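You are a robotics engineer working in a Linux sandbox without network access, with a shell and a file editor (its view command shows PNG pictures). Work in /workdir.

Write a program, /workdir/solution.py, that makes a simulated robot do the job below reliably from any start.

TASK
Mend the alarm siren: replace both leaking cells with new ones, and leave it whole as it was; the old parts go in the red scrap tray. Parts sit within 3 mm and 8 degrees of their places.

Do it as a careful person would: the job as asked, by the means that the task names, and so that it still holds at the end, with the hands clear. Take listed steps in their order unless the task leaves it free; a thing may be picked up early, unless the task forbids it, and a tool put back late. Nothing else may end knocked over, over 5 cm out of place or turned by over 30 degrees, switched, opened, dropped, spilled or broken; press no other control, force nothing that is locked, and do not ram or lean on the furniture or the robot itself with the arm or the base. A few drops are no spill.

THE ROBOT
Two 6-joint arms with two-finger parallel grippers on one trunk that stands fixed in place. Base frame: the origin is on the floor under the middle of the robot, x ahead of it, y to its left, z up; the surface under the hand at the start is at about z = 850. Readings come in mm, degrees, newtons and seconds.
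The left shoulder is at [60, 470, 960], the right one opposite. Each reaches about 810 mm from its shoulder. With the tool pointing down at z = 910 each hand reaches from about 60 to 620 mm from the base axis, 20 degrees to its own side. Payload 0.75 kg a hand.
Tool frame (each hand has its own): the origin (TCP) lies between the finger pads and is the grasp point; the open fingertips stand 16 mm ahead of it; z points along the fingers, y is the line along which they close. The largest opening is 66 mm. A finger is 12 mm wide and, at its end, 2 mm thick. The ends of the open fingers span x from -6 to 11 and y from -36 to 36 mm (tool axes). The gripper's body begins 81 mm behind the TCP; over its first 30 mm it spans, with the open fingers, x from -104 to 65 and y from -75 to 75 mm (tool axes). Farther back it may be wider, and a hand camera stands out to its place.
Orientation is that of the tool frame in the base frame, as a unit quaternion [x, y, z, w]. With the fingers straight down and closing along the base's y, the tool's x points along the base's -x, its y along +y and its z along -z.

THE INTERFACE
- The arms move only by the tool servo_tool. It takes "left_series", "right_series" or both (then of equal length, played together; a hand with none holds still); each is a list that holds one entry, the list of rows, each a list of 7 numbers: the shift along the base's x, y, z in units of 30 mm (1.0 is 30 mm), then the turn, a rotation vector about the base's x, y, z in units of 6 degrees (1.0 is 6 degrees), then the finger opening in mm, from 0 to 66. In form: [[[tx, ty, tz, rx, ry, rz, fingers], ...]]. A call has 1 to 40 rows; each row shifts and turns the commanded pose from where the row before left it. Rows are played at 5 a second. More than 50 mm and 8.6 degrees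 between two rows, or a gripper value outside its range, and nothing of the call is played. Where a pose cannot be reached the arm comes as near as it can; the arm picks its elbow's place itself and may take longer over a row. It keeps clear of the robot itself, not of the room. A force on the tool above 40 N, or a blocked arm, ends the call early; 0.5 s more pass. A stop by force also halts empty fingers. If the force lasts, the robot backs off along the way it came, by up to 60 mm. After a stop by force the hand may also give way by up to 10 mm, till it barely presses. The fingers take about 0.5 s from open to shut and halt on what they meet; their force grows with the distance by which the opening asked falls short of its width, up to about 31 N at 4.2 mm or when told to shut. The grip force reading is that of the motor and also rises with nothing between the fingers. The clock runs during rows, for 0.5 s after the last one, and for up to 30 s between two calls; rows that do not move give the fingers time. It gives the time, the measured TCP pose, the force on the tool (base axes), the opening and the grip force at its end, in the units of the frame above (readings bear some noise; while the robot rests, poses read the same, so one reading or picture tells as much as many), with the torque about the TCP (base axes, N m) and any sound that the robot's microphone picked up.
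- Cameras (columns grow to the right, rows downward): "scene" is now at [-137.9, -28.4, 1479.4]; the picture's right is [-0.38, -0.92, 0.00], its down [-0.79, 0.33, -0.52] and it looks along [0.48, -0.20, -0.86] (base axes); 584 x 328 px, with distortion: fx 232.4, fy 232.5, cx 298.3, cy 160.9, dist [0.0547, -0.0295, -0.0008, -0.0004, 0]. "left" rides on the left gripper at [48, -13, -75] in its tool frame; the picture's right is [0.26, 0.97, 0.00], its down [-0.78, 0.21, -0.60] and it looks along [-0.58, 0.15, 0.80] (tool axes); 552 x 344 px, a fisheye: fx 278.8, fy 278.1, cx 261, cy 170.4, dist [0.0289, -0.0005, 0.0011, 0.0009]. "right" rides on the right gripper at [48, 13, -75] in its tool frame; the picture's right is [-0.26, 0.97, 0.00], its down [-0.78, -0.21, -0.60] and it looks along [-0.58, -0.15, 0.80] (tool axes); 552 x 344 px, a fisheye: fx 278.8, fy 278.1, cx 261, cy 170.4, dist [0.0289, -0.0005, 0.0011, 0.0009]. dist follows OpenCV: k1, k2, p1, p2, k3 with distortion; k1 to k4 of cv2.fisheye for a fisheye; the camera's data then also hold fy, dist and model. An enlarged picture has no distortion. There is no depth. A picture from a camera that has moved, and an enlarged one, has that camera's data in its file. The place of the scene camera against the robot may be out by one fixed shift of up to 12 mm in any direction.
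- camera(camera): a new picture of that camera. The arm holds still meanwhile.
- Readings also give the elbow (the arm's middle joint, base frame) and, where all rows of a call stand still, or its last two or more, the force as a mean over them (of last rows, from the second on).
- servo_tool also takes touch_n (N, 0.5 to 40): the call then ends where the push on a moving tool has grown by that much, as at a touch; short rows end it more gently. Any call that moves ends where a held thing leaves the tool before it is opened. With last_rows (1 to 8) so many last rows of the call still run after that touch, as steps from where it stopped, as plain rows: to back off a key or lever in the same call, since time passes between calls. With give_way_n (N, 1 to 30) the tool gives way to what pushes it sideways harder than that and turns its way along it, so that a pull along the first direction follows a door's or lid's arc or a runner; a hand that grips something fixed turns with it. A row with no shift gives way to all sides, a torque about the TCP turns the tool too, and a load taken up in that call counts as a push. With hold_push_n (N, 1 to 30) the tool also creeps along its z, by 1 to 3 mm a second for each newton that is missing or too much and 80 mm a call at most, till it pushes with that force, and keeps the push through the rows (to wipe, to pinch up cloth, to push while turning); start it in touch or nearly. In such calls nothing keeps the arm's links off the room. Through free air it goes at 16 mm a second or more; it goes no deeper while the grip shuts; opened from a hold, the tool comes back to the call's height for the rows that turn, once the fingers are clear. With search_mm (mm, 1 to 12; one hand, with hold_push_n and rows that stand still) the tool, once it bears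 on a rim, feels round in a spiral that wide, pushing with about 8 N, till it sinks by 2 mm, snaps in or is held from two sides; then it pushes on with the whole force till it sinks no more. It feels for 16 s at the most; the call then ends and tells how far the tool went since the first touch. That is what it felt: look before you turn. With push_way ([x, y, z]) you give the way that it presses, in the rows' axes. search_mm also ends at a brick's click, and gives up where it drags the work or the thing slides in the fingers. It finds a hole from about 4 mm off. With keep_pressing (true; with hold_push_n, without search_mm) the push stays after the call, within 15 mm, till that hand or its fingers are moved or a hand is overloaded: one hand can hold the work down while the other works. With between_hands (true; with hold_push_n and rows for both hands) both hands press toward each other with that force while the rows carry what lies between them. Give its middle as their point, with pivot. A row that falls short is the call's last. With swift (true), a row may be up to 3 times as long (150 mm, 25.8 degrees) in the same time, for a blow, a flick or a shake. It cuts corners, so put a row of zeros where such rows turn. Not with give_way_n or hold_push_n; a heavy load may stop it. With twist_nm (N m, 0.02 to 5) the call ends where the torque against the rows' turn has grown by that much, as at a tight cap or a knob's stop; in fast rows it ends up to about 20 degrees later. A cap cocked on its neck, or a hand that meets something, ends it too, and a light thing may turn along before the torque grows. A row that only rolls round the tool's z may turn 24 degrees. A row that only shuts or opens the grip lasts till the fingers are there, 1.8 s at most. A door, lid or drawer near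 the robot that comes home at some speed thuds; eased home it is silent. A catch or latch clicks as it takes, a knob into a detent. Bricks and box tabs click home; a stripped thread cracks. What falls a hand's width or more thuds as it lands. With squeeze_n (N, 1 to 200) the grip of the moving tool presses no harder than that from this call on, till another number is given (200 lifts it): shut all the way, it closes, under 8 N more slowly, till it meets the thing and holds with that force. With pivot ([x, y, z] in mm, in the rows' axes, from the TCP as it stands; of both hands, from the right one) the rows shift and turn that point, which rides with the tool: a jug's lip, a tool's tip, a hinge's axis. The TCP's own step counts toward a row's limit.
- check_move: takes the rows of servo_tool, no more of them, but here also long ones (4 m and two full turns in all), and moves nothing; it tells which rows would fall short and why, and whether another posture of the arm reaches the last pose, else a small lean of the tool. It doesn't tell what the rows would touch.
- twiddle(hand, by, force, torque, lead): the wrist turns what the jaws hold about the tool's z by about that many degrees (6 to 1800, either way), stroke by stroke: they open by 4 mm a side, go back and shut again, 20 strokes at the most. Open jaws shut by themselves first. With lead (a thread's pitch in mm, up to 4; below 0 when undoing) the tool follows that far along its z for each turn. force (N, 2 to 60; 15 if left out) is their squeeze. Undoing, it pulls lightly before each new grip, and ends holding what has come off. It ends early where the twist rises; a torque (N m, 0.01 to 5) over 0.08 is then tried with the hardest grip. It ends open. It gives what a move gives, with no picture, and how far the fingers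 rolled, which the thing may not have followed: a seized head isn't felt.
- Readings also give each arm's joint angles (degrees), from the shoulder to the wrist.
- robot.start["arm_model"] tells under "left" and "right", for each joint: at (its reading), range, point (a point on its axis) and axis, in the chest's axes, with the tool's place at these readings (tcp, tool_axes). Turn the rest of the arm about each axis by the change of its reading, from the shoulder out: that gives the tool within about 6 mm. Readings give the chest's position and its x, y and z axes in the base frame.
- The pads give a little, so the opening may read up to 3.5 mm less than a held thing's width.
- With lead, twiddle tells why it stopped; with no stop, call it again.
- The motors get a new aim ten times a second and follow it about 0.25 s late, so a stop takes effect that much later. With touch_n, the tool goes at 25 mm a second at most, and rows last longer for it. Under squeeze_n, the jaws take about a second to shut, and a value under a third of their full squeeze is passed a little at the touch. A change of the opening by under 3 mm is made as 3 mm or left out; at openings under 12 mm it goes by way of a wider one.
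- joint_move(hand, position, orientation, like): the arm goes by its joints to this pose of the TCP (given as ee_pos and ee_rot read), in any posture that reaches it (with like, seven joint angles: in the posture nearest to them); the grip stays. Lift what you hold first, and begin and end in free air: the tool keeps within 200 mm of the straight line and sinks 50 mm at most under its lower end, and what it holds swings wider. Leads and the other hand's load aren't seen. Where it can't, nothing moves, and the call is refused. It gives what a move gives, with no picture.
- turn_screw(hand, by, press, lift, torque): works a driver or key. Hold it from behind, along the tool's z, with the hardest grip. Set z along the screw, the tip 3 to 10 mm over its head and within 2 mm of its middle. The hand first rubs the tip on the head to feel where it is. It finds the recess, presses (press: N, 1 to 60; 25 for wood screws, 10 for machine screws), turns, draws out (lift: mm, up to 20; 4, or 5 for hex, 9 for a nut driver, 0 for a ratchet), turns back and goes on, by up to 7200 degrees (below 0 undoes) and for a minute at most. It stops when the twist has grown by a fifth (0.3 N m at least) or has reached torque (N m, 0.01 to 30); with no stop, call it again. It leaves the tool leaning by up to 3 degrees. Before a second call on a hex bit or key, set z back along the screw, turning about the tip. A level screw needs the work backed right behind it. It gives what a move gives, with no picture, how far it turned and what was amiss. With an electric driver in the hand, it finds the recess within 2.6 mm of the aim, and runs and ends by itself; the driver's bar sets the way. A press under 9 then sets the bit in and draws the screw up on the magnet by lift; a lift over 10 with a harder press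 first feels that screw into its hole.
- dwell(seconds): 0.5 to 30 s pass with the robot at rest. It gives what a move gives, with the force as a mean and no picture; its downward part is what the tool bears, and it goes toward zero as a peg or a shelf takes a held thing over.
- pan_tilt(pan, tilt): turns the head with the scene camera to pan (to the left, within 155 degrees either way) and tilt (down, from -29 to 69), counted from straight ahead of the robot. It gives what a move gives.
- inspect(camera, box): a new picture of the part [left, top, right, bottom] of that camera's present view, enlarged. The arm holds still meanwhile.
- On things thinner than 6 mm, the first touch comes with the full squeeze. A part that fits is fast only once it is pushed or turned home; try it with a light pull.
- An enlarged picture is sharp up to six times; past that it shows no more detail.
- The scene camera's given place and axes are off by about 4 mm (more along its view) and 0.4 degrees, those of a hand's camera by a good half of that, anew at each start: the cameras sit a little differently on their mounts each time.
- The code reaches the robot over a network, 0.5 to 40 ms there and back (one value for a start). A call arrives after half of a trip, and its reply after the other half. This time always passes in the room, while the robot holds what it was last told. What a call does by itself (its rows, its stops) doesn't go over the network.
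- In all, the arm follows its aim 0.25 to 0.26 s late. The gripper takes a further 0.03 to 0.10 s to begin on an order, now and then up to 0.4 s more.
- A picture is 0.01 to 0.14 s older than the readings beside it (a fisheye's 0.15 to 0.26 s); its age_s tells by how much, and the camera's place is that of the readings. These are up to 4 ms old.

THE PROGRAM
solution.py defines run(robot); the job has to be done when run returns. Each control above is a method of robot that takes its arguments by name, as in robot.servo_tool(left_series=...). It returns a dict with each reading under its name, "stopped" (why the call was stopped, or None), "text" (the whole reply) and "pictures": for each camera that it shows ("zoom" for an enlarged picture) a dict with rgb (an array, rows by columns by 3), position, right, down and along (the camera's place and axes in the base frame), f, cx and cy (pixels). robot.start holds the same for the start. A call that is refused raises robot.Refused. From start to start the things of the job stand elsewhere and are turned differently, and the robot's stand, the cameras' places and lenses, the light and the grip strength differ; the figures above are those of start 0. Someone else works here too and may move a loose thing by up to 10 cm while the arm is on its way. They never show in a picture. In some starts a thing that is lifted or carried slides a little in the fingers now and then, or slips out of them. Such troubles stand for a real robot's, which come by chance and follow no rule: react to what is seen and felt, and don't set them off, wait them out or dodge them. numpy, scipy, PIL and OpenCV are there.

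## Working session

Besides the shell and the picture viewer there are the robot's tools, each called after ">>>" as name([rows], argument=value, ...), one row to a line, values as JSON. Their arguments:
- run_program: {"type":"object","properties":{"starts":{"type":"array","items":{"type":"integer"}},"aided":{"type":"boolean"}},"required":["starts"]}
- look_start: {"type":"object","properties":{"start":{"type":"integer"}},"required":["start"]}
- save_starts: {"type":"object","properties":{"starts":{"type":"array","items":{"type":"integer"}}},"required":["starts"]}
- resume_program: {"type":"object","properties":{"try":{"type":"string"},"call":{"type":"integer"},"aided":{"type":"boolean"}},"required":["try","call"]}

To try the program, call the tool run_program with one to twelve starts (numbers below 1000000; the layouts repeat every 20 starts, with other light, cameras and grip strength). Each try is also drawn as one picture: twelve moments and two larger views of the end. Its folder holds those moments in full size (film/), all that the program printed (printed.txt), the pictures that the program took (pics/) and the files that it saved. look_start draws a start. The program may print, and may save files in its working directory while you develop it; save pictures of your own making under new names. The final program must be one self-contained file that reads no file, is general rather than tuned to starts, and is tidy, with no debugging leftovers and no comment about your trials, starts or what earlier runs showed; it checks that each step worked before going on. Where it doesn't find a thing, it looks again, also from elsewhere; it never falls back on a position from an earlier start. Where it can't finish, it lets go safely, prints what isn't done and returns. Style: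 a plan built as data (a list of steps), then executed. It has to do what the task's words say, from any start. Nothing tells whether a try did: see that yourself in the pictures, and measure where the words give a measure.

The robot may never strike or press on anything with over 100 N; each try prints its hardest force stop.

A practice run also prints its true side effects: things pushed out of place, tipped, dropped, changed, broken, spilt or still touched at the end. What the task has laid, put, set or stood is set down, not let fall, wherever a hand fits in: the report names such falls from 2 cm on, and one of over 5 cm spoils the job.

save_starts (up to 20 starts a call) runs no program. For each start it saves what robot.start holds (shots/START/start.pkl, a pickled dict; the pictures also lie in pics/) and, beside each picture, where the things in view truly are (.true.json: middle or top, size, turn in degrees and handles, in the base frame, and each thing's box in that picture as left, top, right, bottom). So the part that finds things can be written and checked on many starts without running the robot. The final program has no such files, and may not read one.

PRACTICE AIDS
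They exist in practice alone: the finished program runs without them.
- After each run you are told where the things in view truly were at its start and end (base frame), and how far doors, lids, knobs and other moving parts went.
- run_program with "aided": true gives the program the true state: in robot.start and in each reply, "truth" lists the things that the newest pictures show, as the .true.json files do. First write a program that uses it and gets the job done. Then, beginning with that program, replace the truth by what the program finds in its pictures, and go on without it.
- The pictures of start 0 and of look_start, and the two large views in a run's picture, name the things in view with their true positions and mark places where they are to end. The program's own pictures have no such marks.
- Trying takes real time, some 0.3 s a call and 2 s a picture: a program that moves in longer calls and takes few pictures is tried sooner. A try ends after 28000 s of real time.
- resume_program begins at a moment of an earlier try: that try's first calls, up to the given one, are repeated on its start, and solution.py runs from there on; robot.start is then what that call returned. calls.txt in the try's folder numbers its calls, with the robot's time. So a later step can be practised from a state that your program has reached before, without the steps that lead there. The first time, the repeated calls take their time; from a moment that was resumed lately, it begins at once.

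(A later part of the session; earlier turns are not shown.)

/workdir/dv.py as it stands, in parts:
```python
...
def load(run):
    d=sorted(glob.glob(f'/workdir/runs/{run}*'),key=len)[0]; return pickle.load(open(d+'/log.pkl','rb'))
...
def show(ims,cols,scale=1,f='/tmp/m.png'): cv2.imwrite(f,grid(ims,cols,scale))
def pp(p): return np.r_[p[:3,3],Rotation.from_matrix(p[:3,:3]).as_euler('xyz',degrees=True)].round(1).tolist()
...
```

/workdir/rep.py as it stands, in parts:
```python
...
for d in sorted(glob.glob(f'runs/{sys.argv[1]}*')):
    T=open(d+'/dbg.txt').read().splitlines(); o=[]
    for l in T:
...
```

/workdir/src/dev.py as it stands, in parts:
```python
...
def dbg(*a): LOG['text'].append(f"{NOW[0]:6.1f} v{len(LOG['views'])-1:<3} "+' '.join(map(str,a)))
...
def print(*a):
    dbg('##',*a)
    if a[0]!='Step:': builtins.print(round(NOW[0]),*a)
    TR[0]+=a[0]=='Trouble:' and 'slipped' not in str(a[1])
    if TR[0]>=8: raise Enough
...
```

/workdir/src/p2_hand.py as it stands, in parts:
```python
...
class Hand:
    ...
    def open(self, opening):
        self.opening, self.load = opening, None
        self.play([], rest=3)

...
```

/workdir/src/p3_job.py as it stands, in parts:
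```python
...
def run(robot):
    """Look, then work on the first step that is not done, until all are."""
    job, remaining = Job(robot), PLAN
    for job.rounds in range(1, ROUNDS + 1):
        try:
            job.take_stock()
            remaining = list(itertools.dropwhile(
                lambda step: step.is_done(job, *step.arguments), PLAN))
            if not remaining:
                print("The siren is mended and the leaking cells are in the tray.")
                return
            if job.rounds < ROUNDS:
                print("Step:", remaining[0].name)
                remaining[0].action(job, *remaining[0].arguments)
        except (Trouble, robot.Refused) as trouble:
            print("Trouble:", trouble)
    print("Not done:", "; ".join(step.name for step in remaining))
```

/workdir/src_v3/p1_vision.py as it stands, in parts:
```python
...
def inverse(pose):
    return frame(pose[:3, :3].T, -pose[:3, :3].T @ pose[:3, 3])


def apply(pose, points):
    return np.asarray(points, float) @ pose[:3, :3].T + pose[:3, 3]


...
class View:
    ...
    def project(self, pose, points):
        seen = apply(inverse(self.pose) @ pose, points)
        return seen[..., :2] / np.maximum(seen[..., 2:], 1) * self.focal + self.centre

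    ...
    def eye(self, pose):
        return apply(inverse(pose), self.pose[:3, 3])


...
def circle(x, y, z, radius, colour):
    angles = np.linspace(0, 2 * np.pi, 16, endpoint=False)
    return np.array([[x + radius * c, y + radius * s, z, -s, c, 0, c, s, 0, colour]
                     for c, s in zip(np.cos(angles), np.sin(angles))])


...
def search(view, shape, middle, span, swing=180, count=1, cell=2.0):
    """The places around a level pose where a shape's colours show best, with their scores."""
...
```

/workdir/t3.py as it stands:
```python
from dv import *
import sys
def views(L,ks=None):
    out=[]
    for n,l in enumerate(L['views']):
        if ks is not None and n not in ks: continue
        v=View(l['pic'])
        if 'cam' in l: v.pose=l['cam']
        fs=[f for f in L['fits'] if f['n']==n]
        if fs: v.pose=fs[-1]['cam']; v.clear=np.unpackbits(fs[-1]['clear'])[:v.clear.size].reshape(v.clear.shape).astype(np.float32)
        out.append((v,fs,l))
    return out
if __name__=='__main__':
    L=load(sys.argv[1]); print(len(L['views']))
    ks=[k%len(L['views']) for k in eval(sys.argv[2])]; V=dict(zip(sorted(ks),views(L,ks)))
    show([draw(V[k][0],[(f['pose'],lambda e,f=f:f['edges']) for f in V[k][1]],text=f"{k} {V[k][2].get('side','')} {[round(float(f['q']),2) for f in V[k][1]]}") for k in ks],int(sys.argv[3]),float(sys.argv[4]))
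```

View /workdir/runs/019_start206/film.png

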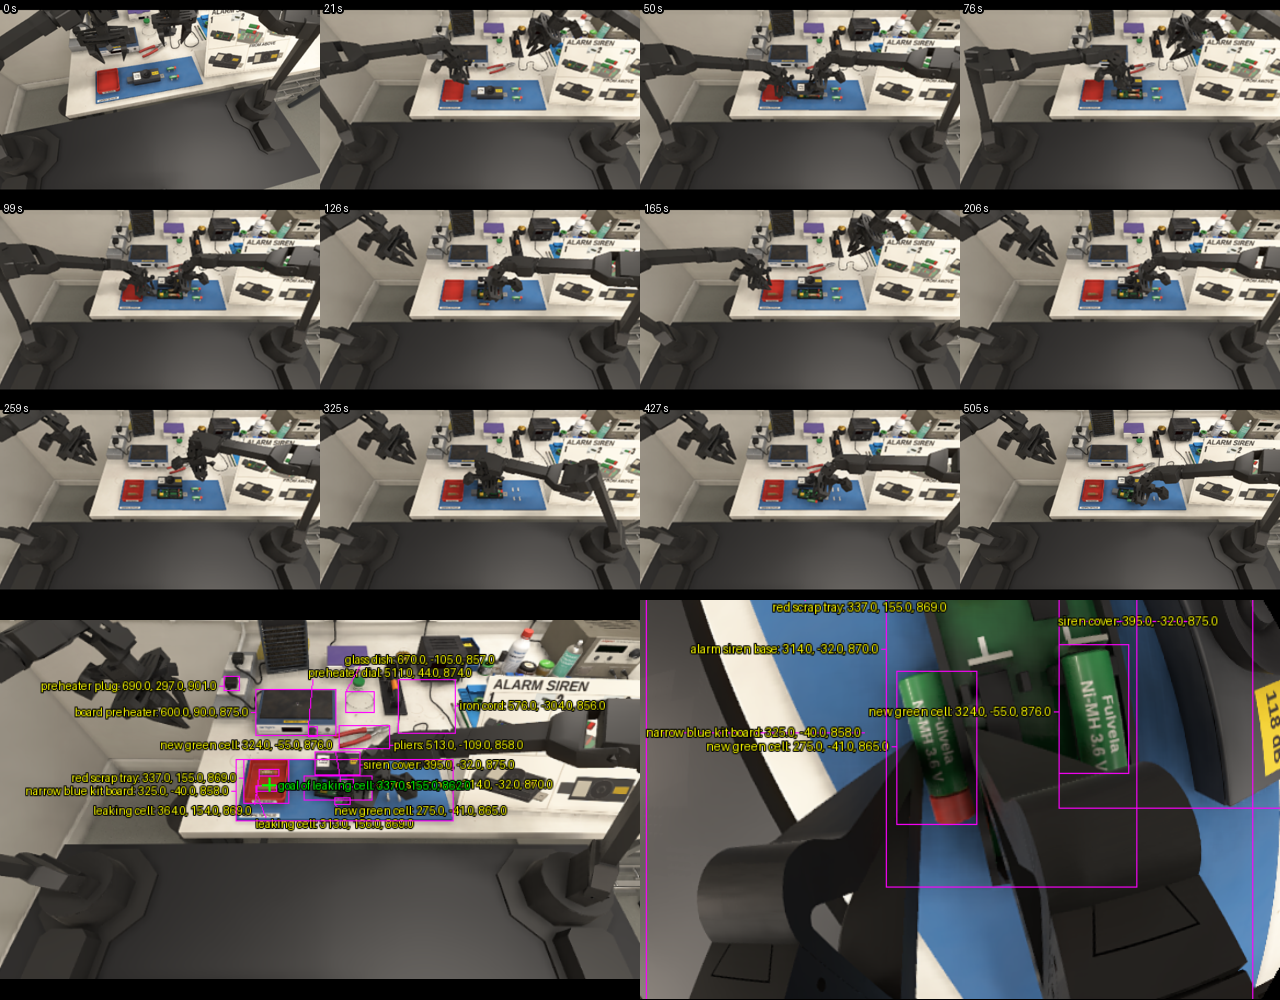

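```bash
cd /workdir && cat > pr.py <<'EOF'
"""press profiles: pr.py RUNGLOB"""
import sys,glob,re
for d in sorted(sum([glob.glob(f'runs/{a}*') for a in sys.argv[1:]],[])):
    step=None; row=[]; last=[]
    for l in open(d+'/dbg.txt'):
        if '## Step' in l or 'Trouble' in l or 'The siren' in l:
            if row: print(d[5:].replace('_start','/'),step,' '.join(last[-2:]),'|',' '.join(row),'TROUBLE' if 'Trouble' in l else '')
            row=[]; last=[]; step={'rear':'F1','fron':'F2','cove':'ON'}.get(l.split('Step: ')[-1][8:12]) if 'Step: fit' in l or 'Step: put' in l else None
        if not step: continue
        m=re.search(r'sight (open siren|cover|new cell) \S+ ([\d.]+) \[(.*?)\]',l)
        if m: last.append(m.group(1)[0]+m.group(2))
        m=re.search(r'miss \[(.*?)\] push (\S+) F \[(.*?)\] gap (\S+)',l)
        if m and m.group(2)!='None' and (m.group(2)!='0' or not row):
            z=[float(x) for x in m.group(1).split()]; f=[float(x) for x in m.group(3).split()]
            row.append((f'({z[0]:.1f},{z[1]:.1f}) ' if not row else '')+f'{z[2]:.1f}/{f[2]:.0f}')
        if 'snap' in l: row.append('*')
EOF
python pr.py 017 019 | grep -v " ON "
```

```text
017/21 F1 n0.9 o0.94 | (-0.4,-0.2) 4.5/6 * -0.1/6 
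017/21 F2 n0.84 o0.93 | (-0.7,0.4) 4.3/5 2.1/7 * -0.5/7 
017/25 F1 n0.87 o0.95 | (-0.8,-0.6) 3.9/8 * 0.1/7 
017/25 F2 n0.7 o1.0 | (-0.9,0.8) 3.2/7 0.6/8 * -0.1/11 
017/33 F1 n0.78 o0.95 | (-0.2,0.1) 4.5/4 2.5/5 -0.2/6 * -0.8/11 
017/33 F2 n0.62 o0.85 | (-0.5,0.1) 4.9/5 2.2/6 0.8/8 * -0.7/12 
017/38 F1 n0.81 o0.94 | (-0.2,-0.3) 4.3/5 1.4/6 * -0.7/8 
017/38 F2 n0.67 o0.97 | (-1.2,-0.3) 3.5/6 * 0.6/7 
017/46 F1 n0.93 o0.95 | (-0.4,0.5) 4.4/7 1.5/7 * -0.1/8 
017/46 F2 n0.74 o1.0 | (-0.4,-0.2) 3.3/6 1.0/8 0.9/10 * -1.0/13 
017/52 F1 n0.79 o0.94 | (-0.4,0.5) 4.5/8 * 0.8/7 
017/52 F2 n0.59 o0.85 | (-0.3,0.6) 3.9/7 -0.1/6 * -0.3/2 
017/67 F1 n0.85 o0.95 | (-1.0,0.2) 4.7/7 1.9/7 * -0.2/9 
017/67 F2 n0.66 o0.85 | (-1.2,-0.3) 4.3/8 * 0.9/6 
017/74 F1 n0.9 o0.93 | (-0.2,0.2) 2.7/6 2.7/6 * -0.4/7 
017/74 F2 n0.71 o0.92 | (-0.2,0.0) 5.3/6 0.7/5 * 0.2/7 
017/9 F1 n0.89 o0.95 | (-0.1,-0.1) 4.1/7 0.5/6 * -0.4/8 
017/9 F2 n0.69 o0.89 | (0.4,0.8) 2.6/6 -0.3/5 * -1.0/9 
019/205 F1 n0.62 o0.92 | (-0.0,-0.2) 3.5/7 * 0.5/5 
019/205 F2 n0.59 o0.95 | (0.8,-0.0) 1.3/5 * -0.5/7 
019/206 F1 n0.62 o0.96 | (0.7,0.2) 2.9/6 1.6/6 * 0.3/9 
019/206 F2 n0.55 o0.93 | (-0.2,-0.3) 7.7/14 7.1/14 5.6/17 5.5/19 5.4/26 5.2/28 -5.9/27 TROUBLE
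019/207 F1 n0.84 o0.95 | (-0.4,-0.4) 4.5/6 1.0/6 * -0.4/7 
019/207 F2 n0.6 o0.94 | (0.6,-0.1) 5.4/3 3.7/6 * -0.2/6 
019/210 F1 n0.68 o0.88 | * -0.2/5 
019/210 F2 n0.55 o0.95 | (0.7,-0.2) 4.9/4 * 2.4/4 
019/211 F1 n0.7 o0.85 | (-0.3,1.0) 4.0/5 * -0.0/6 
019/211 F2 n0.6 o0.95 | (-0.0,-0.4) 4.9/4 1.9/6 * -0.3/6 
019/212 F1 n0.66 o0.9 | (0.1,0.2) 2.6/6 * -0.0/4 
019/212 F2 n0.54 o0.93 | (-0.2,-1.3) 3.2/7 2.0/8 * -0.8/9 
019/214 F1 n0.69 o0.82 | (0.4,0.1) 3.9/6 * 0.0/6 
019/214 F2 n0.57 o0.95 | (0.6,0.7) 4.7/9 * 3.3/10 
019/215 F1 n0.58 o0.94 | (0.2,1.0) 3.7/5 1.4/6 * -1.1/9 
019/215 F2 n0.54 o0.92 | (0.6,-0.2) 4.3/4 3.4/7 * -0.6/8 
019/216 F1 n0.8 o0.92 | (0.2,1.0) 2.2/6 2.0/6 * -0.6/10 
019/216 F2 n0.6 o0.95 | (0.2,0.1) 4.5/6 1.7/7 * 0.6/8 
019/218 F1 n0.64 o0.86 | (0.4,-0.2) 5.1/6 * 1.1/6 
019/218 F2 n0.56 o0.97 | (-0.4,-0.4) 4.1/8 * -0.0/6 
019/219 F1 n0.59 o0.9 | (0.3,-0.1) 2.0/6 1.9/3 * 1.4/7 
019/219 F2 n0.57 o0.95 | (-0.2,-0.1) 3.7/5 3.6/6 * -0.0/7 
019/229 F1 n0.73 o0.85 | (0.3,0.4) 3.9/6 * 0.3/6 
019/229 F2 n0.69 o0.95 | (0.8,0.3) 4.7/5 * -0.2/5 
```

```bash
cd /workdir && python pr.py 016 017 019 | grep " ON "; cat t9.py; python t9.py 2 1.0 019_start206:46,47 019_start215:51,52,53,54
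```

```text
016/0 ON c1.0 o0.96 | (0.0,-0.0) 2.7/5 2.6/6 2.5/14 2.4/17 2.4/18 * 1.5/23 
016/17 ON c0.98 o0.91 | (0.7,0.3) 2.4/6 2.3/8 2.2/11 2.0/15 1.9/19 1.8/22 * 1.0/26 
016/2 ON c1.0 o0.97 | (0.4,-0.1) 2.8/6 2.4/8 2.3/10 1.9/15 1.5/18 * 0.8/21 
016/4 ON c1.0 o0.92 | (0.2,-0.4) 2.6/5 2.6/6 2.6/12 2.5/16 2.5/18 2.3/21 * 1.3/25 
016/8 ON c1.0 o0.97 | (0.0,0.6) 2.3/6 2.3/10 2.2/13 2.1/16 2.0/19 1.9/21 * 1.0/25 
017/21 ON c1.0 o0.94 | (0.1,0.0) 3.2/4 2.2/9 2.0/12 1.9/15 1.6/18 1.5/20 * 0.9/27 
017/25 ON c1.0 o0.98 | (-0.4,-0.5) 2.5/5 2.2/12 2.3/11 2.2/15 2.1/19 2.0/22 * 1.1/27 
017/33 ON c1.0 o0.93 | (0.7,0.1) 3.2/6 2.7/8 2.5/13 2.4/17 2.2/18 * 1.6/21 
017/38 ON c1.0 o0.93 | (-0.6,-0.6) 2.5/6 2.2/9 2.1/11 2.1/14 1.9/19 * 1.0/22 
017/46 ON c1.0 o0.94 | (-0.3,-0.1) 2.7/4 2.5/11 2.5/10 2.4/16 2.3/20 2.4/20 * 1.3/28 
017/52 ON c1.0 o0.99 | (-0.5,0.8) 2.8/6 2.3/9 2.1/12 1.9/16 1.8/17 * 1.0/23 
017/67 ON c1.0 o0.94 | (-0.6,-0.3) 2.3/5 2.2/7 2.0/14 2.1/16 2.0/18 1.9/20 * 1.3/25 
017/74 ON c0.95 o0.91 | (0.3,0.5) 2.7/4 2.5/8 2.1/13 2.0/15 * 1.2/19 
017/9 ON c1.0 o0.93 | (-0.4,0.4) 2.3/6 2.2/8 2.1/11 2.0/16 1.9/18 * 0.8/21 
019/205 ON c1.0 o0.98 | (-0.5,-0.2) 3.0/5 2.6/11 2.5/16 2.5/16 2.5/19 * 1.5/23 
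019/207 ON c1.0 o0.98 | (-1.4,1.3) 11.4/16 11.3/19 11.2/21 11.1/26 10.5/27 10.1/29 10.0/31 * -1.1/31 
019/210 ON c1.0 o0.95 | (-0.9,0.1) 2.7/4 2.5/10 2.4/13 2.4/15 2.4/19 * 1.3/21 
019/211 ON c1.0 o0.92 | (-0.4,-0.4) 3.0/4 2.2/8 2.0/10 1.8/14 * 0.6/18 
019/212 ON c1.0 o0.95 | (-0.4,0.4) 3.3/8 3.3/11 3.2/13 3.1/18 3.1/21 3.0/24 * 2.2/24 
019/214 ON c1.0 o0.98 | (0.2,0.2) 2.6/2 2.3/4 2.1/12 2.1/11 2.0/15 1.9/18 * 1.1/26 
019/215 ON c1.0 o0.92 | (-2.7,1.1) 11.4/16 11.4/18 11.4/20 11.3/22 10.5/26 10.5/28 10.5/32 10.6/35 10.5/38 10.3/39 4.5/40 TROUBLE
019/216 ON c1.0 o0.98 | (-0.3,0.0) 2.5/4 2.4/6 2.2/9 2.1/15 2.1/18 2.0/19 * 1.2/26 
019/218 ON c1.0 o0.93 | (-0.7,-0.2) 2.0/6 1.9/10 1.8/13 1.7/15 1.7/16 1.5/21 * 0.7/25 
019/219 ON c1.0 o0.96 | (-1.9,2.2) 10.6/15 10.3/17 10.2/20 9.9/22 9.7/26 9.6/29 8.7/32 8.4/36 * -4.1/29 
019/229 ON c1.0 o0.9 | (-0.1,-0.2) 2.8/3 2.5/7 2.1/11 2.0/14 1.9/17 1.7/21 * 0.7/24 
"""t9.py cols scale RUN:k,k ..."""
from dv import *
import t3,sys
ims=[]
for a in sys.argv[3:]:
    r,ks=a.split(':'); L=load(r)
    for k in eval('['+ks+']'):
        (v,fs,l),=t3.views(L,[k]); fs=[f for f in fs if f['q']>.35]
        im=draw(v,[(f['pose'],lambda e,f=f:f['edges']) for f in fs],text=f"{r[-8:]} {k} {l.get('side','')} {[round(float(f['q']),2) for f in fs]}")
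        ims.append(cv2.resize(im,(552,552*im.shape[0]//im.shape[1])))
show(ims,int(sys.argv[1]),float(sys.argv[2]))
```

View /tmp/m.png

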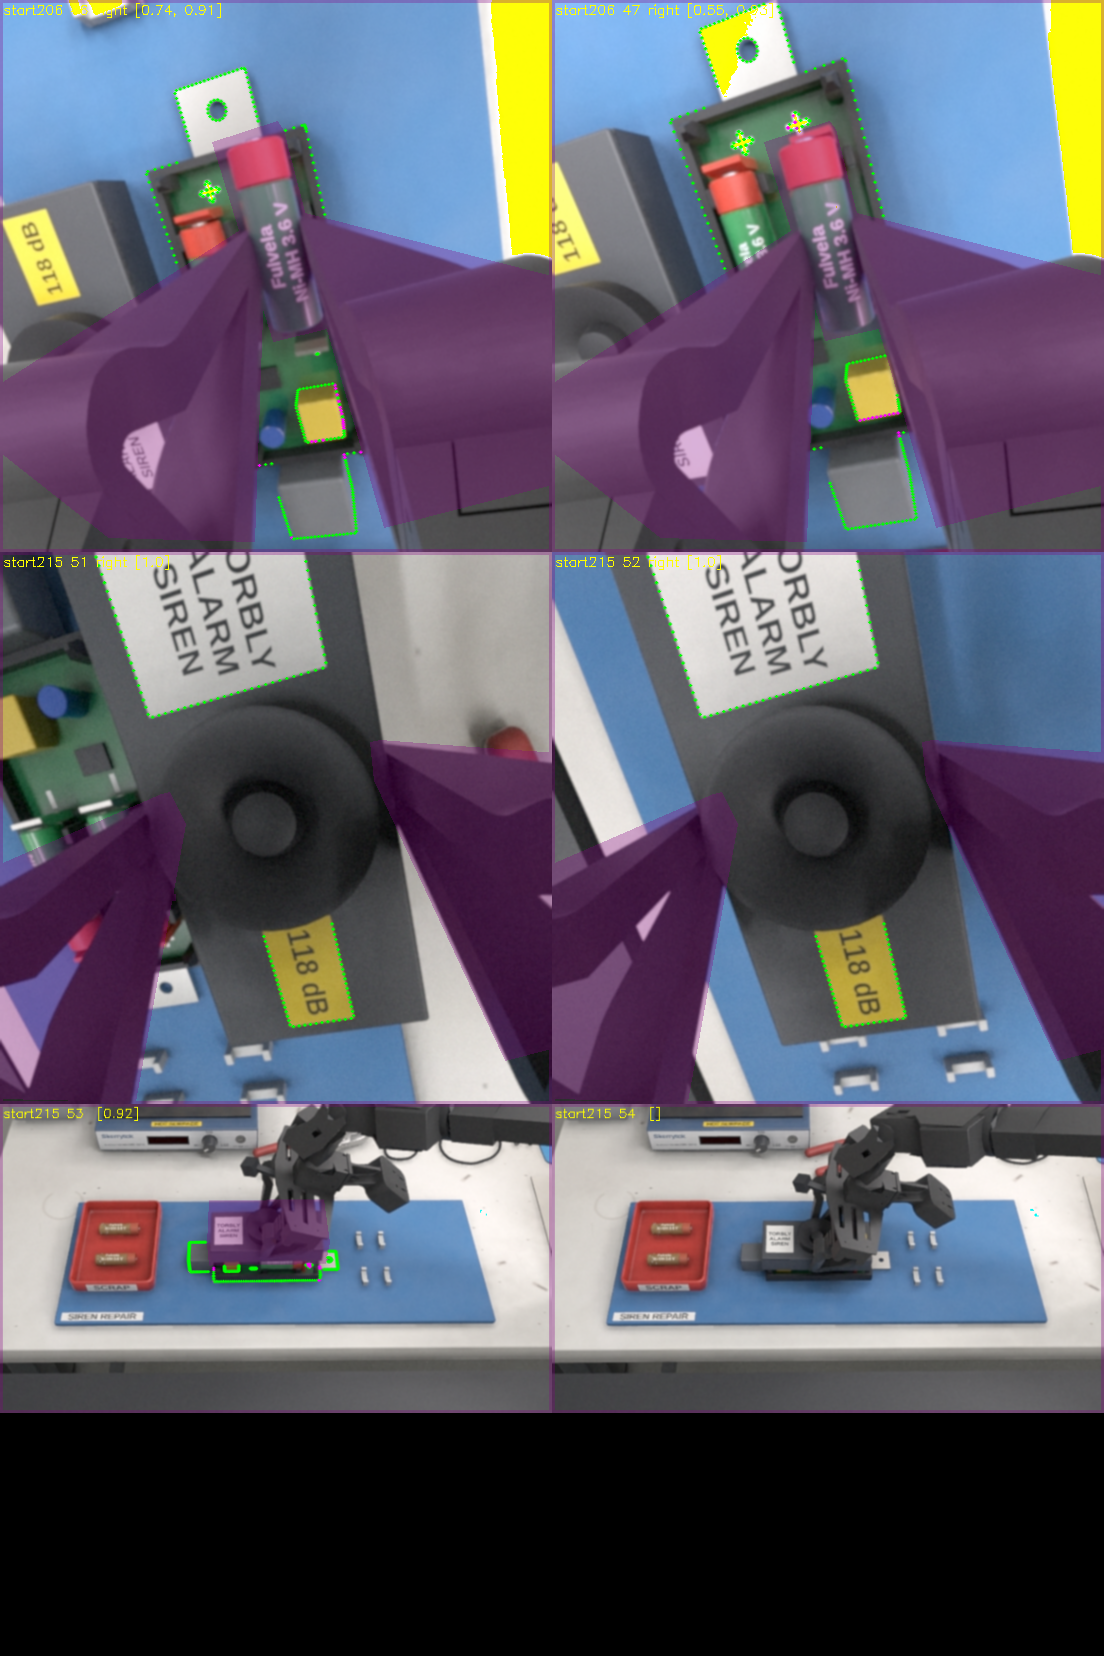

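```bash
cd /workdir && diff src_v2/p1_vision.py src/p1_vision.py; diff src_v2/p2_hand.py src/p2_hand.py | head -70; awk '$1>=362 && $1<=380' runs/019_start215/dbg.txt | cut -c1-170
```

```text
83a84,89
> def unpitched(pose, point):
>     """A pose turned about one of its points until its x axis is level."""
>     roll = np.degrees(np.arctan2(pose[2, 1], pose[2, 2]))
>     return levelled(pose @ shift(*point)) @ turn(x=roll) @ inverse(shift(*point))
> 
> 
233,234c239,241
< def fit(view, guess, model, spread, reaches):
<     """Fit an edge model to a picture; spread is how far the pose may stray from the guess.
---
> # A fitted pose, and the share of the visible edge points that agree with it.
> Fit = namedtuple("Fit", "pose agreement")
> 
236,237c243,244
<     Gives the pose and the share of the visible edge points that agree with it.
<     """
---
> def fit(view, guess, model, spread, reaches):
>     """Fit an edge model to a picture; spread is how far the pose may stray from the guess."""
256c263
<     return posed(change), agreeing.sum() / max(visible.sum(), 0.35 * len(edges))
---
>     return Fit(posed(change), agreeing.sum() / max(visible.sum(), 0.35 * len(edges)))
394,398c401,402
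< def refine(view, shape, guess, doubt, flat=False, least=0.6):
<     """A thing's pose from a guess that is good to about doubt mm, or None if it is not there.
< 
<     A flat fit keeps the height and the tilt of the guess.
<     """
---
> def refine(view, shape, guess, doubt, flat=False):
>     """Fit a thing from a guess that is good to about doubt mm; flat keeps height and tilt."""
405,407c409,423
<     reaches = np.geomspace(widest, 3, 5).round().astype(int)
<     pose, agreement = fit(view, guess, shape.edges, spread, reaches)
<     return pose if agreement > least else None
---
>     return fit(view, guess, shape.edges, spread, np.geomspace(widest, 3, 5).round().astype(int))
> 
> 
> def refine_tumbled(view, shape, guess):
>     """Fit a loose thing, which after a fall may lie tipped and on top of others."""
>     face = shift(z=shape.patches[0][2][0, 2])
>     eye = view.eye(guess @ face)
>     tilts = [(0, 0), (0, 18), (0, -18)] + [(25, 0), (-25, 0)] * (shape is COVER)
>     fits = []
>     for height, tilt in itertools.product((0, 14, -12, 28), tilts):
>         moved = shift(*eye * height / eye[2]) @ turn(*tilt)
>         fits.append(refine(view, shape, guess @ face @ moved @ inverse(face), 13))
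>         if fits[-1].agreement > 0.85:
>             break
>     return max(fits, key=lambda found: found.agreement)
410c426
< def sight(view, shape, expected, span=0, doubt=5, **options):
---
> def sight(view, shape, expected, span=0, doubt=5, flat=False, least=0.6):
414,415c430,434
<     pose = refine(view, shape, expected, doubt, **options)
<     if pose is None:
---
>     if span and shape.grip:
>         found = refine_tumbled(view, shape, expected)
>     else:
>         found = refine(view, shape, expected, doubt, flat)
>     if found.agreement < least:
417c436
<     return pose
---
>     return found.pose
93c93
<         self.opening, self.width, self.heard = 66, 0, ""
---
>         self.opening, self.width, self.heard, self.blocked = 66, 0, "", False
150,152c150,154
<         self.aim = aim
<         if push is None:
<             self.play(aims)
---
>         self.aim, short = aim, apart(goal, self.read)[0] < 30
>         torques = np.degrees(self.chain.forward(angles)[1][2]) * (push or 0) / 1000
>         self.play(np.array(aims) + np.degrees(torques / STIFFNESS))
>         self.blocked = short and self.read[2, 3] > goal[2, 3] + 5
>         if push is None and not self.blocked:
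155,157d156
<         else:
<             torques = np.degrees(self.chain.forward(angles)[1][2]) * push / 1000
<             self.play(np.array(aims) + np.degrees(torques / STIFFNESS))
164c163
<             self.move(between(start, goal, share))
---
>             self.move(between(start, goal, share), pace=15)
172a172,173
>             if self.blocked:
>                 break
186c187
<         if abs(self.gap - width) > 3.5:
---
>         if abs(self.gap - width) > 2.5:
206c207
<             if agreement > 0.6:
---
>             if agreement > 0.75:
 362.4 v50      mv r tips [-13.5  69.6   7.1] miss [ 1.1 -0.2 -1.1 -0.4 -0.3 -0.3] push None F [-0.4 -0.7  1.3] gap 65.5
 363.8 v50    shut right 57.1 32.2
 365.5 v50      mv r tips [-12.7  69.7  44.8] miss [-0.9 -0.6 -4.2 -0.3 -0.3  0.4] push None F [ 0.4 -0.5 -3.8] gap 57.1
 365.5 v51   sight cover () 1.0 [0.4, -0.2, 0.0, -0.5, -0.0, -0.0]
 366.8 v51      mv r tips [-13.6  69.   44.7] miss [-0.2  0.3 -1.4  0.2  0.1 -0. ] push None F [ 1.4  1.6 -3.3] gap 57.1
 368.3 v51      mv r tips [-13.5  30.9  43.5] miss [ 0.8 -1.1 -1.7 -0.3 -0.2  0. ] push None F [ 4.6  5.2 -1.5] gap 57.1
 369.8 v51      mv r tips [-13.2  -7.5  43.7] miss [-0.7  0.1  2.6  0.3 -0.1 -0.1] push None F [ 4.2  4.9 -1.8] gap 57.1
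 369.8 v52   sight cover () 1.0 [0.0, -0.0, 0.0, -0.0, -0.0, -0.0]
 369.8 v53   sight open siren () 0.92 [-0.3, 0.1, 0.0, -0.0, -0.0, 0.2]
 371.2 v53      mv r tips [-13.2  -7.5  31.7] miss [ 0.3 -1.1  1.2  0.3  0.   0.1] push None F [0.7 0.9 1.2] gap 57.1
 372.3 v53      mv r tips [-13.2  -7.5  31.7] miss [ 0.8 -0.  -0.9 -0.2  0.1 -0.3] push None F [-3.1 -3.4 -0.3] gap 57.1
 373.4 v53      mv r tips [-13.2  -7.5  31.7] miss [-0.   0.4 -0.9  0.2 -0.2  0.3] push None F [-3.1 -4.3 -0.9] gap 57.1
 374.6 v53      mv r tips [-13.2  -7.5  27.7] miss [-1.5 -0.2  1.4 -0.2  0.2  0. ] push None F [-0.1  0.7  1.9] gap 57.1
 375.7 v53      mv r tips [-13.2  -7.5  23.7] miss [-1.9  0.3  3.7 -0.   0.6 -0.2] push None F [-0.2  1.1  5.2] gap 57.1
 377.5 v53      mv r tips [-13.2  -7.5  15.7] miss [-2.7  1.1 11.4  0.3  1.1 -0.2] push 0 F [-2.1 -2.2 15.6] gap 57.1
 378.6 v53      mv r tips [-13.2  -7.5  15.7] miss [-2.6  1.2 11.4  0.5  1.2 -0.3] push -3 F [-2.1 -4.4 18.4] gap 57.1
 379.7 v53      mv r tips [-13.2  -7.5  15.7] miss [-2.7  1.3 11.4  0.5  1.2 -0.3] push -6 F [-2.2 -3.9 20.5] gap 57.1
```

```bash
cd /workdir && cat dv.py | head -60; cat t3.py; ls runs/019_start206/pics | sed -n 40,52p; awk '$1>=338 && $1<=345' runs/019_start206/calls.txt | head; head -3 runs/019_start206/calls.txt | cut -c1-200
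```

```text
"""offline helpers"""
import pickle,cv2,numpy as np,time,glob,json
np.set_printoptions(precision=2,suppress=True,linewidth=200)
exec(open('/workdir/src/p1_vision.py').read())
from ana import grid,plot
def load(run):
    d=sorted(glob.glob(f'/workdir/runs/{run}*'),key=len)[0]; return pickle.load(open(d+'/log.pkl','rb'))
def draw(view,items,s=1,gamma=.75,text=None):
    im=(255*(view.rgb[:,:,::-1]/255.)**gamma).astype(np.uint8)
    im[view.clear<.5]=im[view.clear<.5]*.7+(40,0,40)
    im=cv2.resize(im,None,fx=s,fy=s,interpolation=cv2.INTER_CUBIC)
    for pose,model in items:
        E=model(view.eye(pose)); f,n,ok,vis=match_edges(view,pose,E,3); uv=view.project(pose,E[:,:3]); good=ok&(abs(((uv-f)*n).sum(1))<1.5)
        for u,g,v in zip(uv,good,vis):
            if v: cv2.circle(im,tuple(((u+.5)*s*16-8).astype(int)),16,(0,255,0) if g else (255,0,255),-1,cv2.LINE_AA,4)
    if text: cv2.putText(im,text,(3,14),0,.45,(0,255,255),1)
    return im
def show(ims,cols,scale=1,f='/tmp/m.png'): cv2.imwrite(f,grid(ims,cols,scale))
def pp(p): return np.r_[p[:3,3],Rotation.from_matrix(p[:3,:3]).as_euler('xyz',degrees=True)].round(1).tolist()
from scipy.optimize import least_squares
def bundle(views,poses,model,p,fixed=(),reaches=(8,6,4,3,3),free=True,verbose=True):
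    """model(p,eye)->edges with a count that does not depend on small changes of p"""
    names=[k for k in p if k not in fixed]; n=len(names)
    for reach in reaches:
        D=[]
        for v,P in zip(views,poses):
            e=v.eye(P); E,keep=model(p,e); dE=[(model({**p,k:p[k]+1e-5},e)[0][:,:3]-E[:,:3])/1e-5 if len(model({**p,k:p[k]+1e-5},e)[0])==len(E) else (E[:,:3]-model({**p,k:p[k]-1e-5},e)[0][:,:3])/1e-5 for k in names]
            f,nr,ok,vis=match_edges(v,P,E,reach); ok&=keep; D.append((E[ok,:3],np.array(dE)[:,ok],f[ok],nr[ok]))
        def res(x):
            out=[x[:n]*.3,x[n:]*(.05 if free else 100)]
            for i,(v,P) in enumerate(zip(views,poses)):
                E,dE,f,nr=D[i]; b=x[n+6*i:][:6]
                out.append(((v.project(P@frame(spin(b[3:]),b[:3]),E+np.tensordot(x[:n],dE,1))-f)*nr).sum(1))
            return np.concatenate(out)
        s=least_squares(res,np.zeros(n+6*len(views)),loss='cauchy',f_scale=max(.4,reach/5),max_nfev=20,x_scale='jac')
        for k,d in zip(names,s.x): p[k]+=d
        poses[:]=[P@frame(spin(s.x[n+6*i:][3:6]),s.x[n+6*i:][:3]) for i,P in enumerate(poses)]
    if verbose: print('med',np.median(abs(s.fun)).round(3),{k:round(float(v),2) for k,v in p.items()})
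def moved_edges(E,pose):
    E=E.copy(); E[:,:3]=apply(pose,E[:,:3]); E[:,3:6]=E[:,3:6]@pose[:3,:3].T; E[:,6:9]=E[:,6:9]@pose[:3,:3].T; return E
from dv import *
import sys
def views(L,ks=None):
    out=[]
    for n,l in enumerate(L['views']):
        if ks is not None and n not in ks: continue
        v=View(l['pic'])
        if 'cam' in l: v.pose=l['cam']
        fs=[f for f in L['fits'] if f['n']==n]
        if fs: v.pose=fs[-1]['cam']; v.clear=np.unpackbits(fs[-1]['clear'])[:v.clear.size].reshape(v.clear.shape).astype(np.float32)
        out.append((v,fs,l))
    return out
if __name__=='__main__':
    L=load(sys.argv[1]); print(len(L['views']))
    ks=[k%len(L['views']) for k in eval(sys.argv[2])]; V=dict(zip(sorted(ks),views(L,ks)))
    show([draw(V[k][0],[(f['pose'],lambda e,f=f:f['edges']) for f in V[k][1]],text=f"{k} {V[k][2].get('side','')} {[round(float(f['q']),2) for f in V[k][1]]}") for k in ks],int(sys.argv[3]),float(sys.argv[4]))
084_zoom.png
107_zoom.json
107_zoom.png
119_zoom.json
119_zoom.png
121_zoom.json
121_zoom.png
124_zoom.json
124_zoom.png
126_zoom.json
126_zoom.png
131_zoom.json
131_zoom.png
338 442.5 s servo_tool
339 443.6 s servo_tool
340 444.7 s servo_tool
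341 450.6 s servo_tool
342 451.7 s servo_tool
343 453.5 s servo_tool
344 455.4 s servo_tool
345 457.7 s servo_tool
1 1.2 s pan_tilt
2 1.2 s camera
3 5.0 s servo_tool
```

```bash
cd /workdir && cat > w1.py <<'EOF'
from dv import *
import t3
V=[]
for d in sorted(glob.glob('runs/019*')):
    L=pickle.load(open(d+'/log.pkl','rb'))
    for f in L['fits']:
        l=L['views'][f['n']]
        if f.get('shape')=='open siren' and 'side' in l and f['q']>.85:
            (v,fs,_),=t3.views(L,[f['n']]); v.pose=f['cam']
            V.append((v,f['pose'],l['side'],l['load'] and l['load'][0],d[-3:],f['n']))
pickle.dump([(v.rgb.astype(np.uint8),v.clear>.5,v.pose,v.focal,v.centre,P,s,ld,d,n) for v,P,s,ld,d,n in V],open('/tmp/baseviews.pkl','wb'))
for v,P,s,ld,d,n in V[:30]: print(d,n,s,ld,v.eye(P).round(0))
EOF
python w1.py
```

```text
205 14 left None [  2.  12. 167.]
205 16 right None [-17.  11. 175.]
205 17 right None [  7.  25. 137.]
205 21 left None [  3.  13. 166.]
205 22 left None [-84.   9. 138.]
205 23 right None [-19.  12. 174.]
205 24 right None [  6.  -1. 137.]
205 35 right new cell [ 55.   2. 138.]
205 36 right new cell [ 30.   3. 132.]
205 41 right new cell [ 46. -26. 140.]
205 42 right new cell [ 29. -26. 130.]
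205 44 right None [-27.  10. 176.]
205 45 right None [-16.  14. 140.]
206 13 left None [  4.  11. 172.]
206 15 right None [-17.  12. 180.]
206 16 right None [  4.  26. 141.]
206 26 left None [  4.  15. 172.]
206 28 right None [-17.  13. 180.]
206 29 right None [  5.  -2. 142.]
206 40 right new cell [ 55.   1. 147.]
206 41 right new cell [ 29.  -0. 137.]
206 46 right new cell [ 47. -31. 146.]
206 47 right new cell [ 30. -26. 138.]
207 13 left None [  5.  12. 170.]
207 15 right None [-21.  10. 180.]
207 16 right None [  7.  23. 140.]
207 18 left None [  5.   8. 172.]
207 19 left None [-84.  12. 143.]
207 20 right None [-17.  11. 179.]
207 21 right None [  8.  25. 142.]
```

```bash
cd /workdir && cat > w2.py <<'EOF'
from dv import *
V=pickle.load(open('/tmp/baseviews.pkl','rb'))
def ortho(v,P0,z,x0,x1,y0,y1,s=8):
    rgb,clear,cam,f,c,P=v[:6]
    x,y=np.meshgrid(np.arange(x0,x1,1/s),np.arange(y1,y0,-1/s))
    p=apply(inverse(cam)@P,np.stack([x,y,np.full(x.shape,z)],-1)); uv=(p[...,:2]/p[...,2:]*f+c).astype(np.float32)
    return cv2.remap(rgb.astype(np.float32),uv[...,0],uv[...,1],1),cv2.remap(clear.astype(np.float32),uv[...,0],uv[...,1],1)>.99
def mean(z,box,s=8):
    A=0;W=0
    for v in V:
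        im,m=ortho(v,None,z,*box,s); A=A+im*m[...,None]; W=W+m
    return A/np.maximum(W,1)[...,None]
ims=[]
for z in (10,14,17,20,23,26):
    im=mean(z,(-100,92,-34,34),4); im=(255*(np.clip(im,0,255)[:,:,::-1]/255)**.6).astype(np.uint8).copy(); cv2.putText(im,str(z),(3,14),0,.5,(0,255,255),1); ims.append(im)
show(ims,2,1)
EOF
python w2.py
```

```text
(no output)
```

View /tmp/m.png

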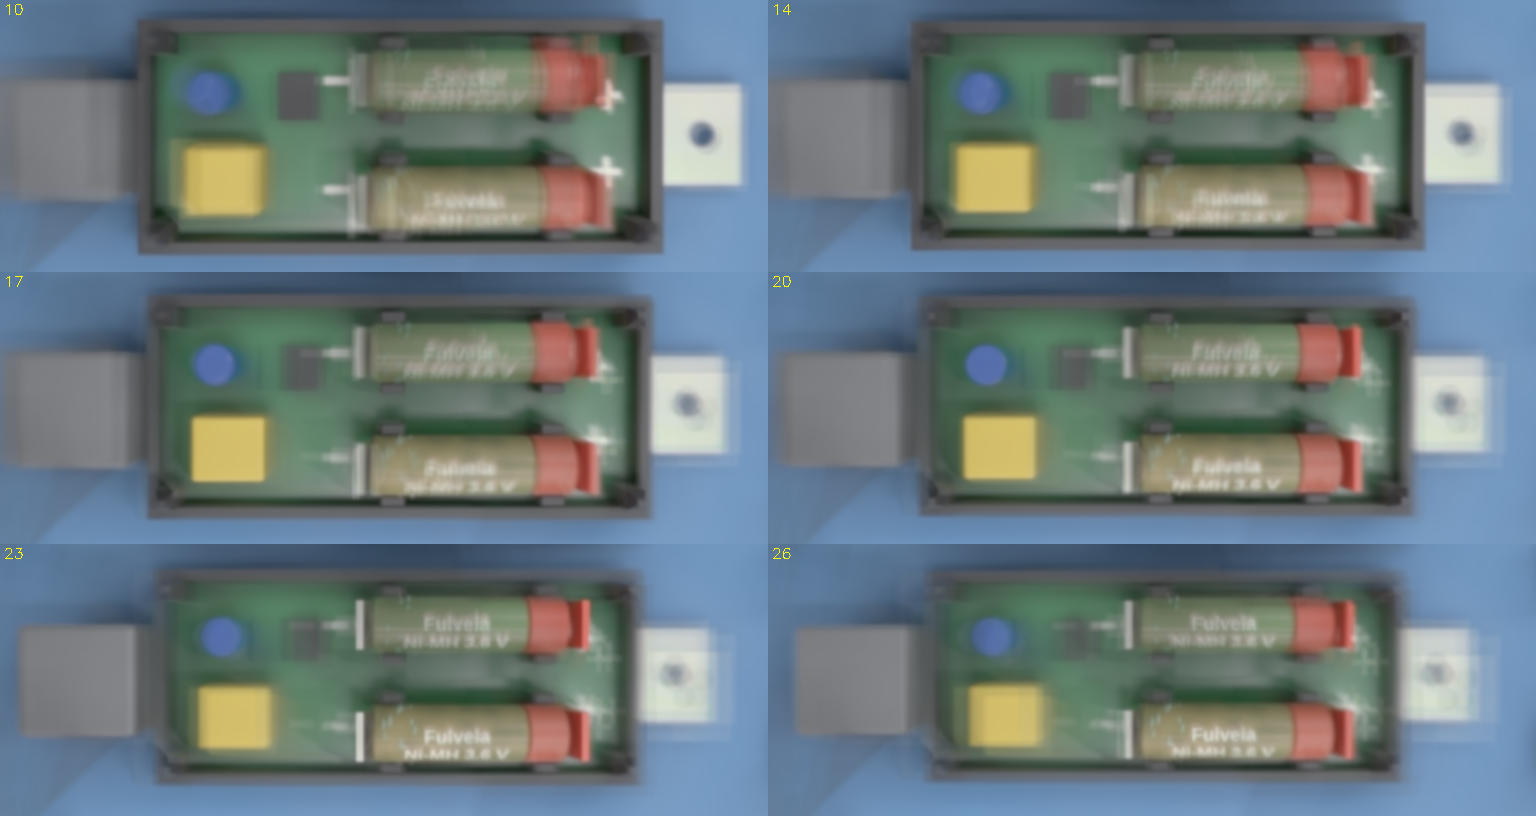

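```bash
cd /workdir && cat > w3.py <<'EOF'
from dv import *
import t3,sys
ims=[]
for a in sys.argv[1:]:
    r,k=a.split(':'); k=int(k); L=load(r)
    (v,fs,l),=t3.views(L,[k]); fb=[f for f in fs if f.get('shape')=='open siren'][-1]; fc=[f for f in fs if f.get('shape')=='new cell'][-1]
    s=3; im=cv2.resize((255*(l['pic']['rgb'][:,:,::-1]/255.)**.75).astype(np.uint8),None,fx=s,fy=s,interpolation=cv2.INTER_CUBIC)
    def poly(P,pts,c): cv2.polylines(im,[((v.project(P,pts)+.5)*s*16-8).astype(np.int32)],True,c,1,cv2.LINE_AA,4)
    for y in (-14,14):
        for x in (-10,46.5): poly(fb['pose'],[(x-.8,y-6,23),(x+.8,y-6,23),(x+.8,y+6,23),(x-.8,y+6,23)],(0,255,255))
    for e in fc['edges']: cv2.circle(im,tuple(((v.project(fc['pose'],e[:3])+.5)*s).astype(int)),1,(255,255,0),-1)
    c=(v.project(fc['pose'],(0,0,0))*s).astype(int); im=im[max(0,c[1]-480):c[1]+480,max(0,c[0]-330):c[0]+230]
    cv2.putText(im,a,(3,14),0,.5,(0,255,255),1); ims.append(im)
    print(a,'cell in base',pp(inverse(fb['pose'])@fc['pose']),'cell in hand',pp(inverse(l['pose'])@fc['pose']))
show(ims,3,1)
EOF
python w3.py 019_start206:47 019_start206:41 019_start207:56
```

```text
019_start206:47 cell in base [18.8, -13.4, 36.8, -0.2, -0.3, -0.4] cell in hand [2.3, 0.2, 13.6, -179.4, -19.6, -1.9]
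019_start206:41 cell in base [17.5, 13.1, 37.2, 0.6, 0.5, -0.0] cell in hand [1.9, -0.2, 12.1, -179.8, -20.6, -0.5]
019_start207:56 cell in base [17.9, -13.7, 35.3, 0.7, 0.0, 0.0] cell in hand [1.1, 0.3, 12.9, -179.7, -18.6, -1.7]
```

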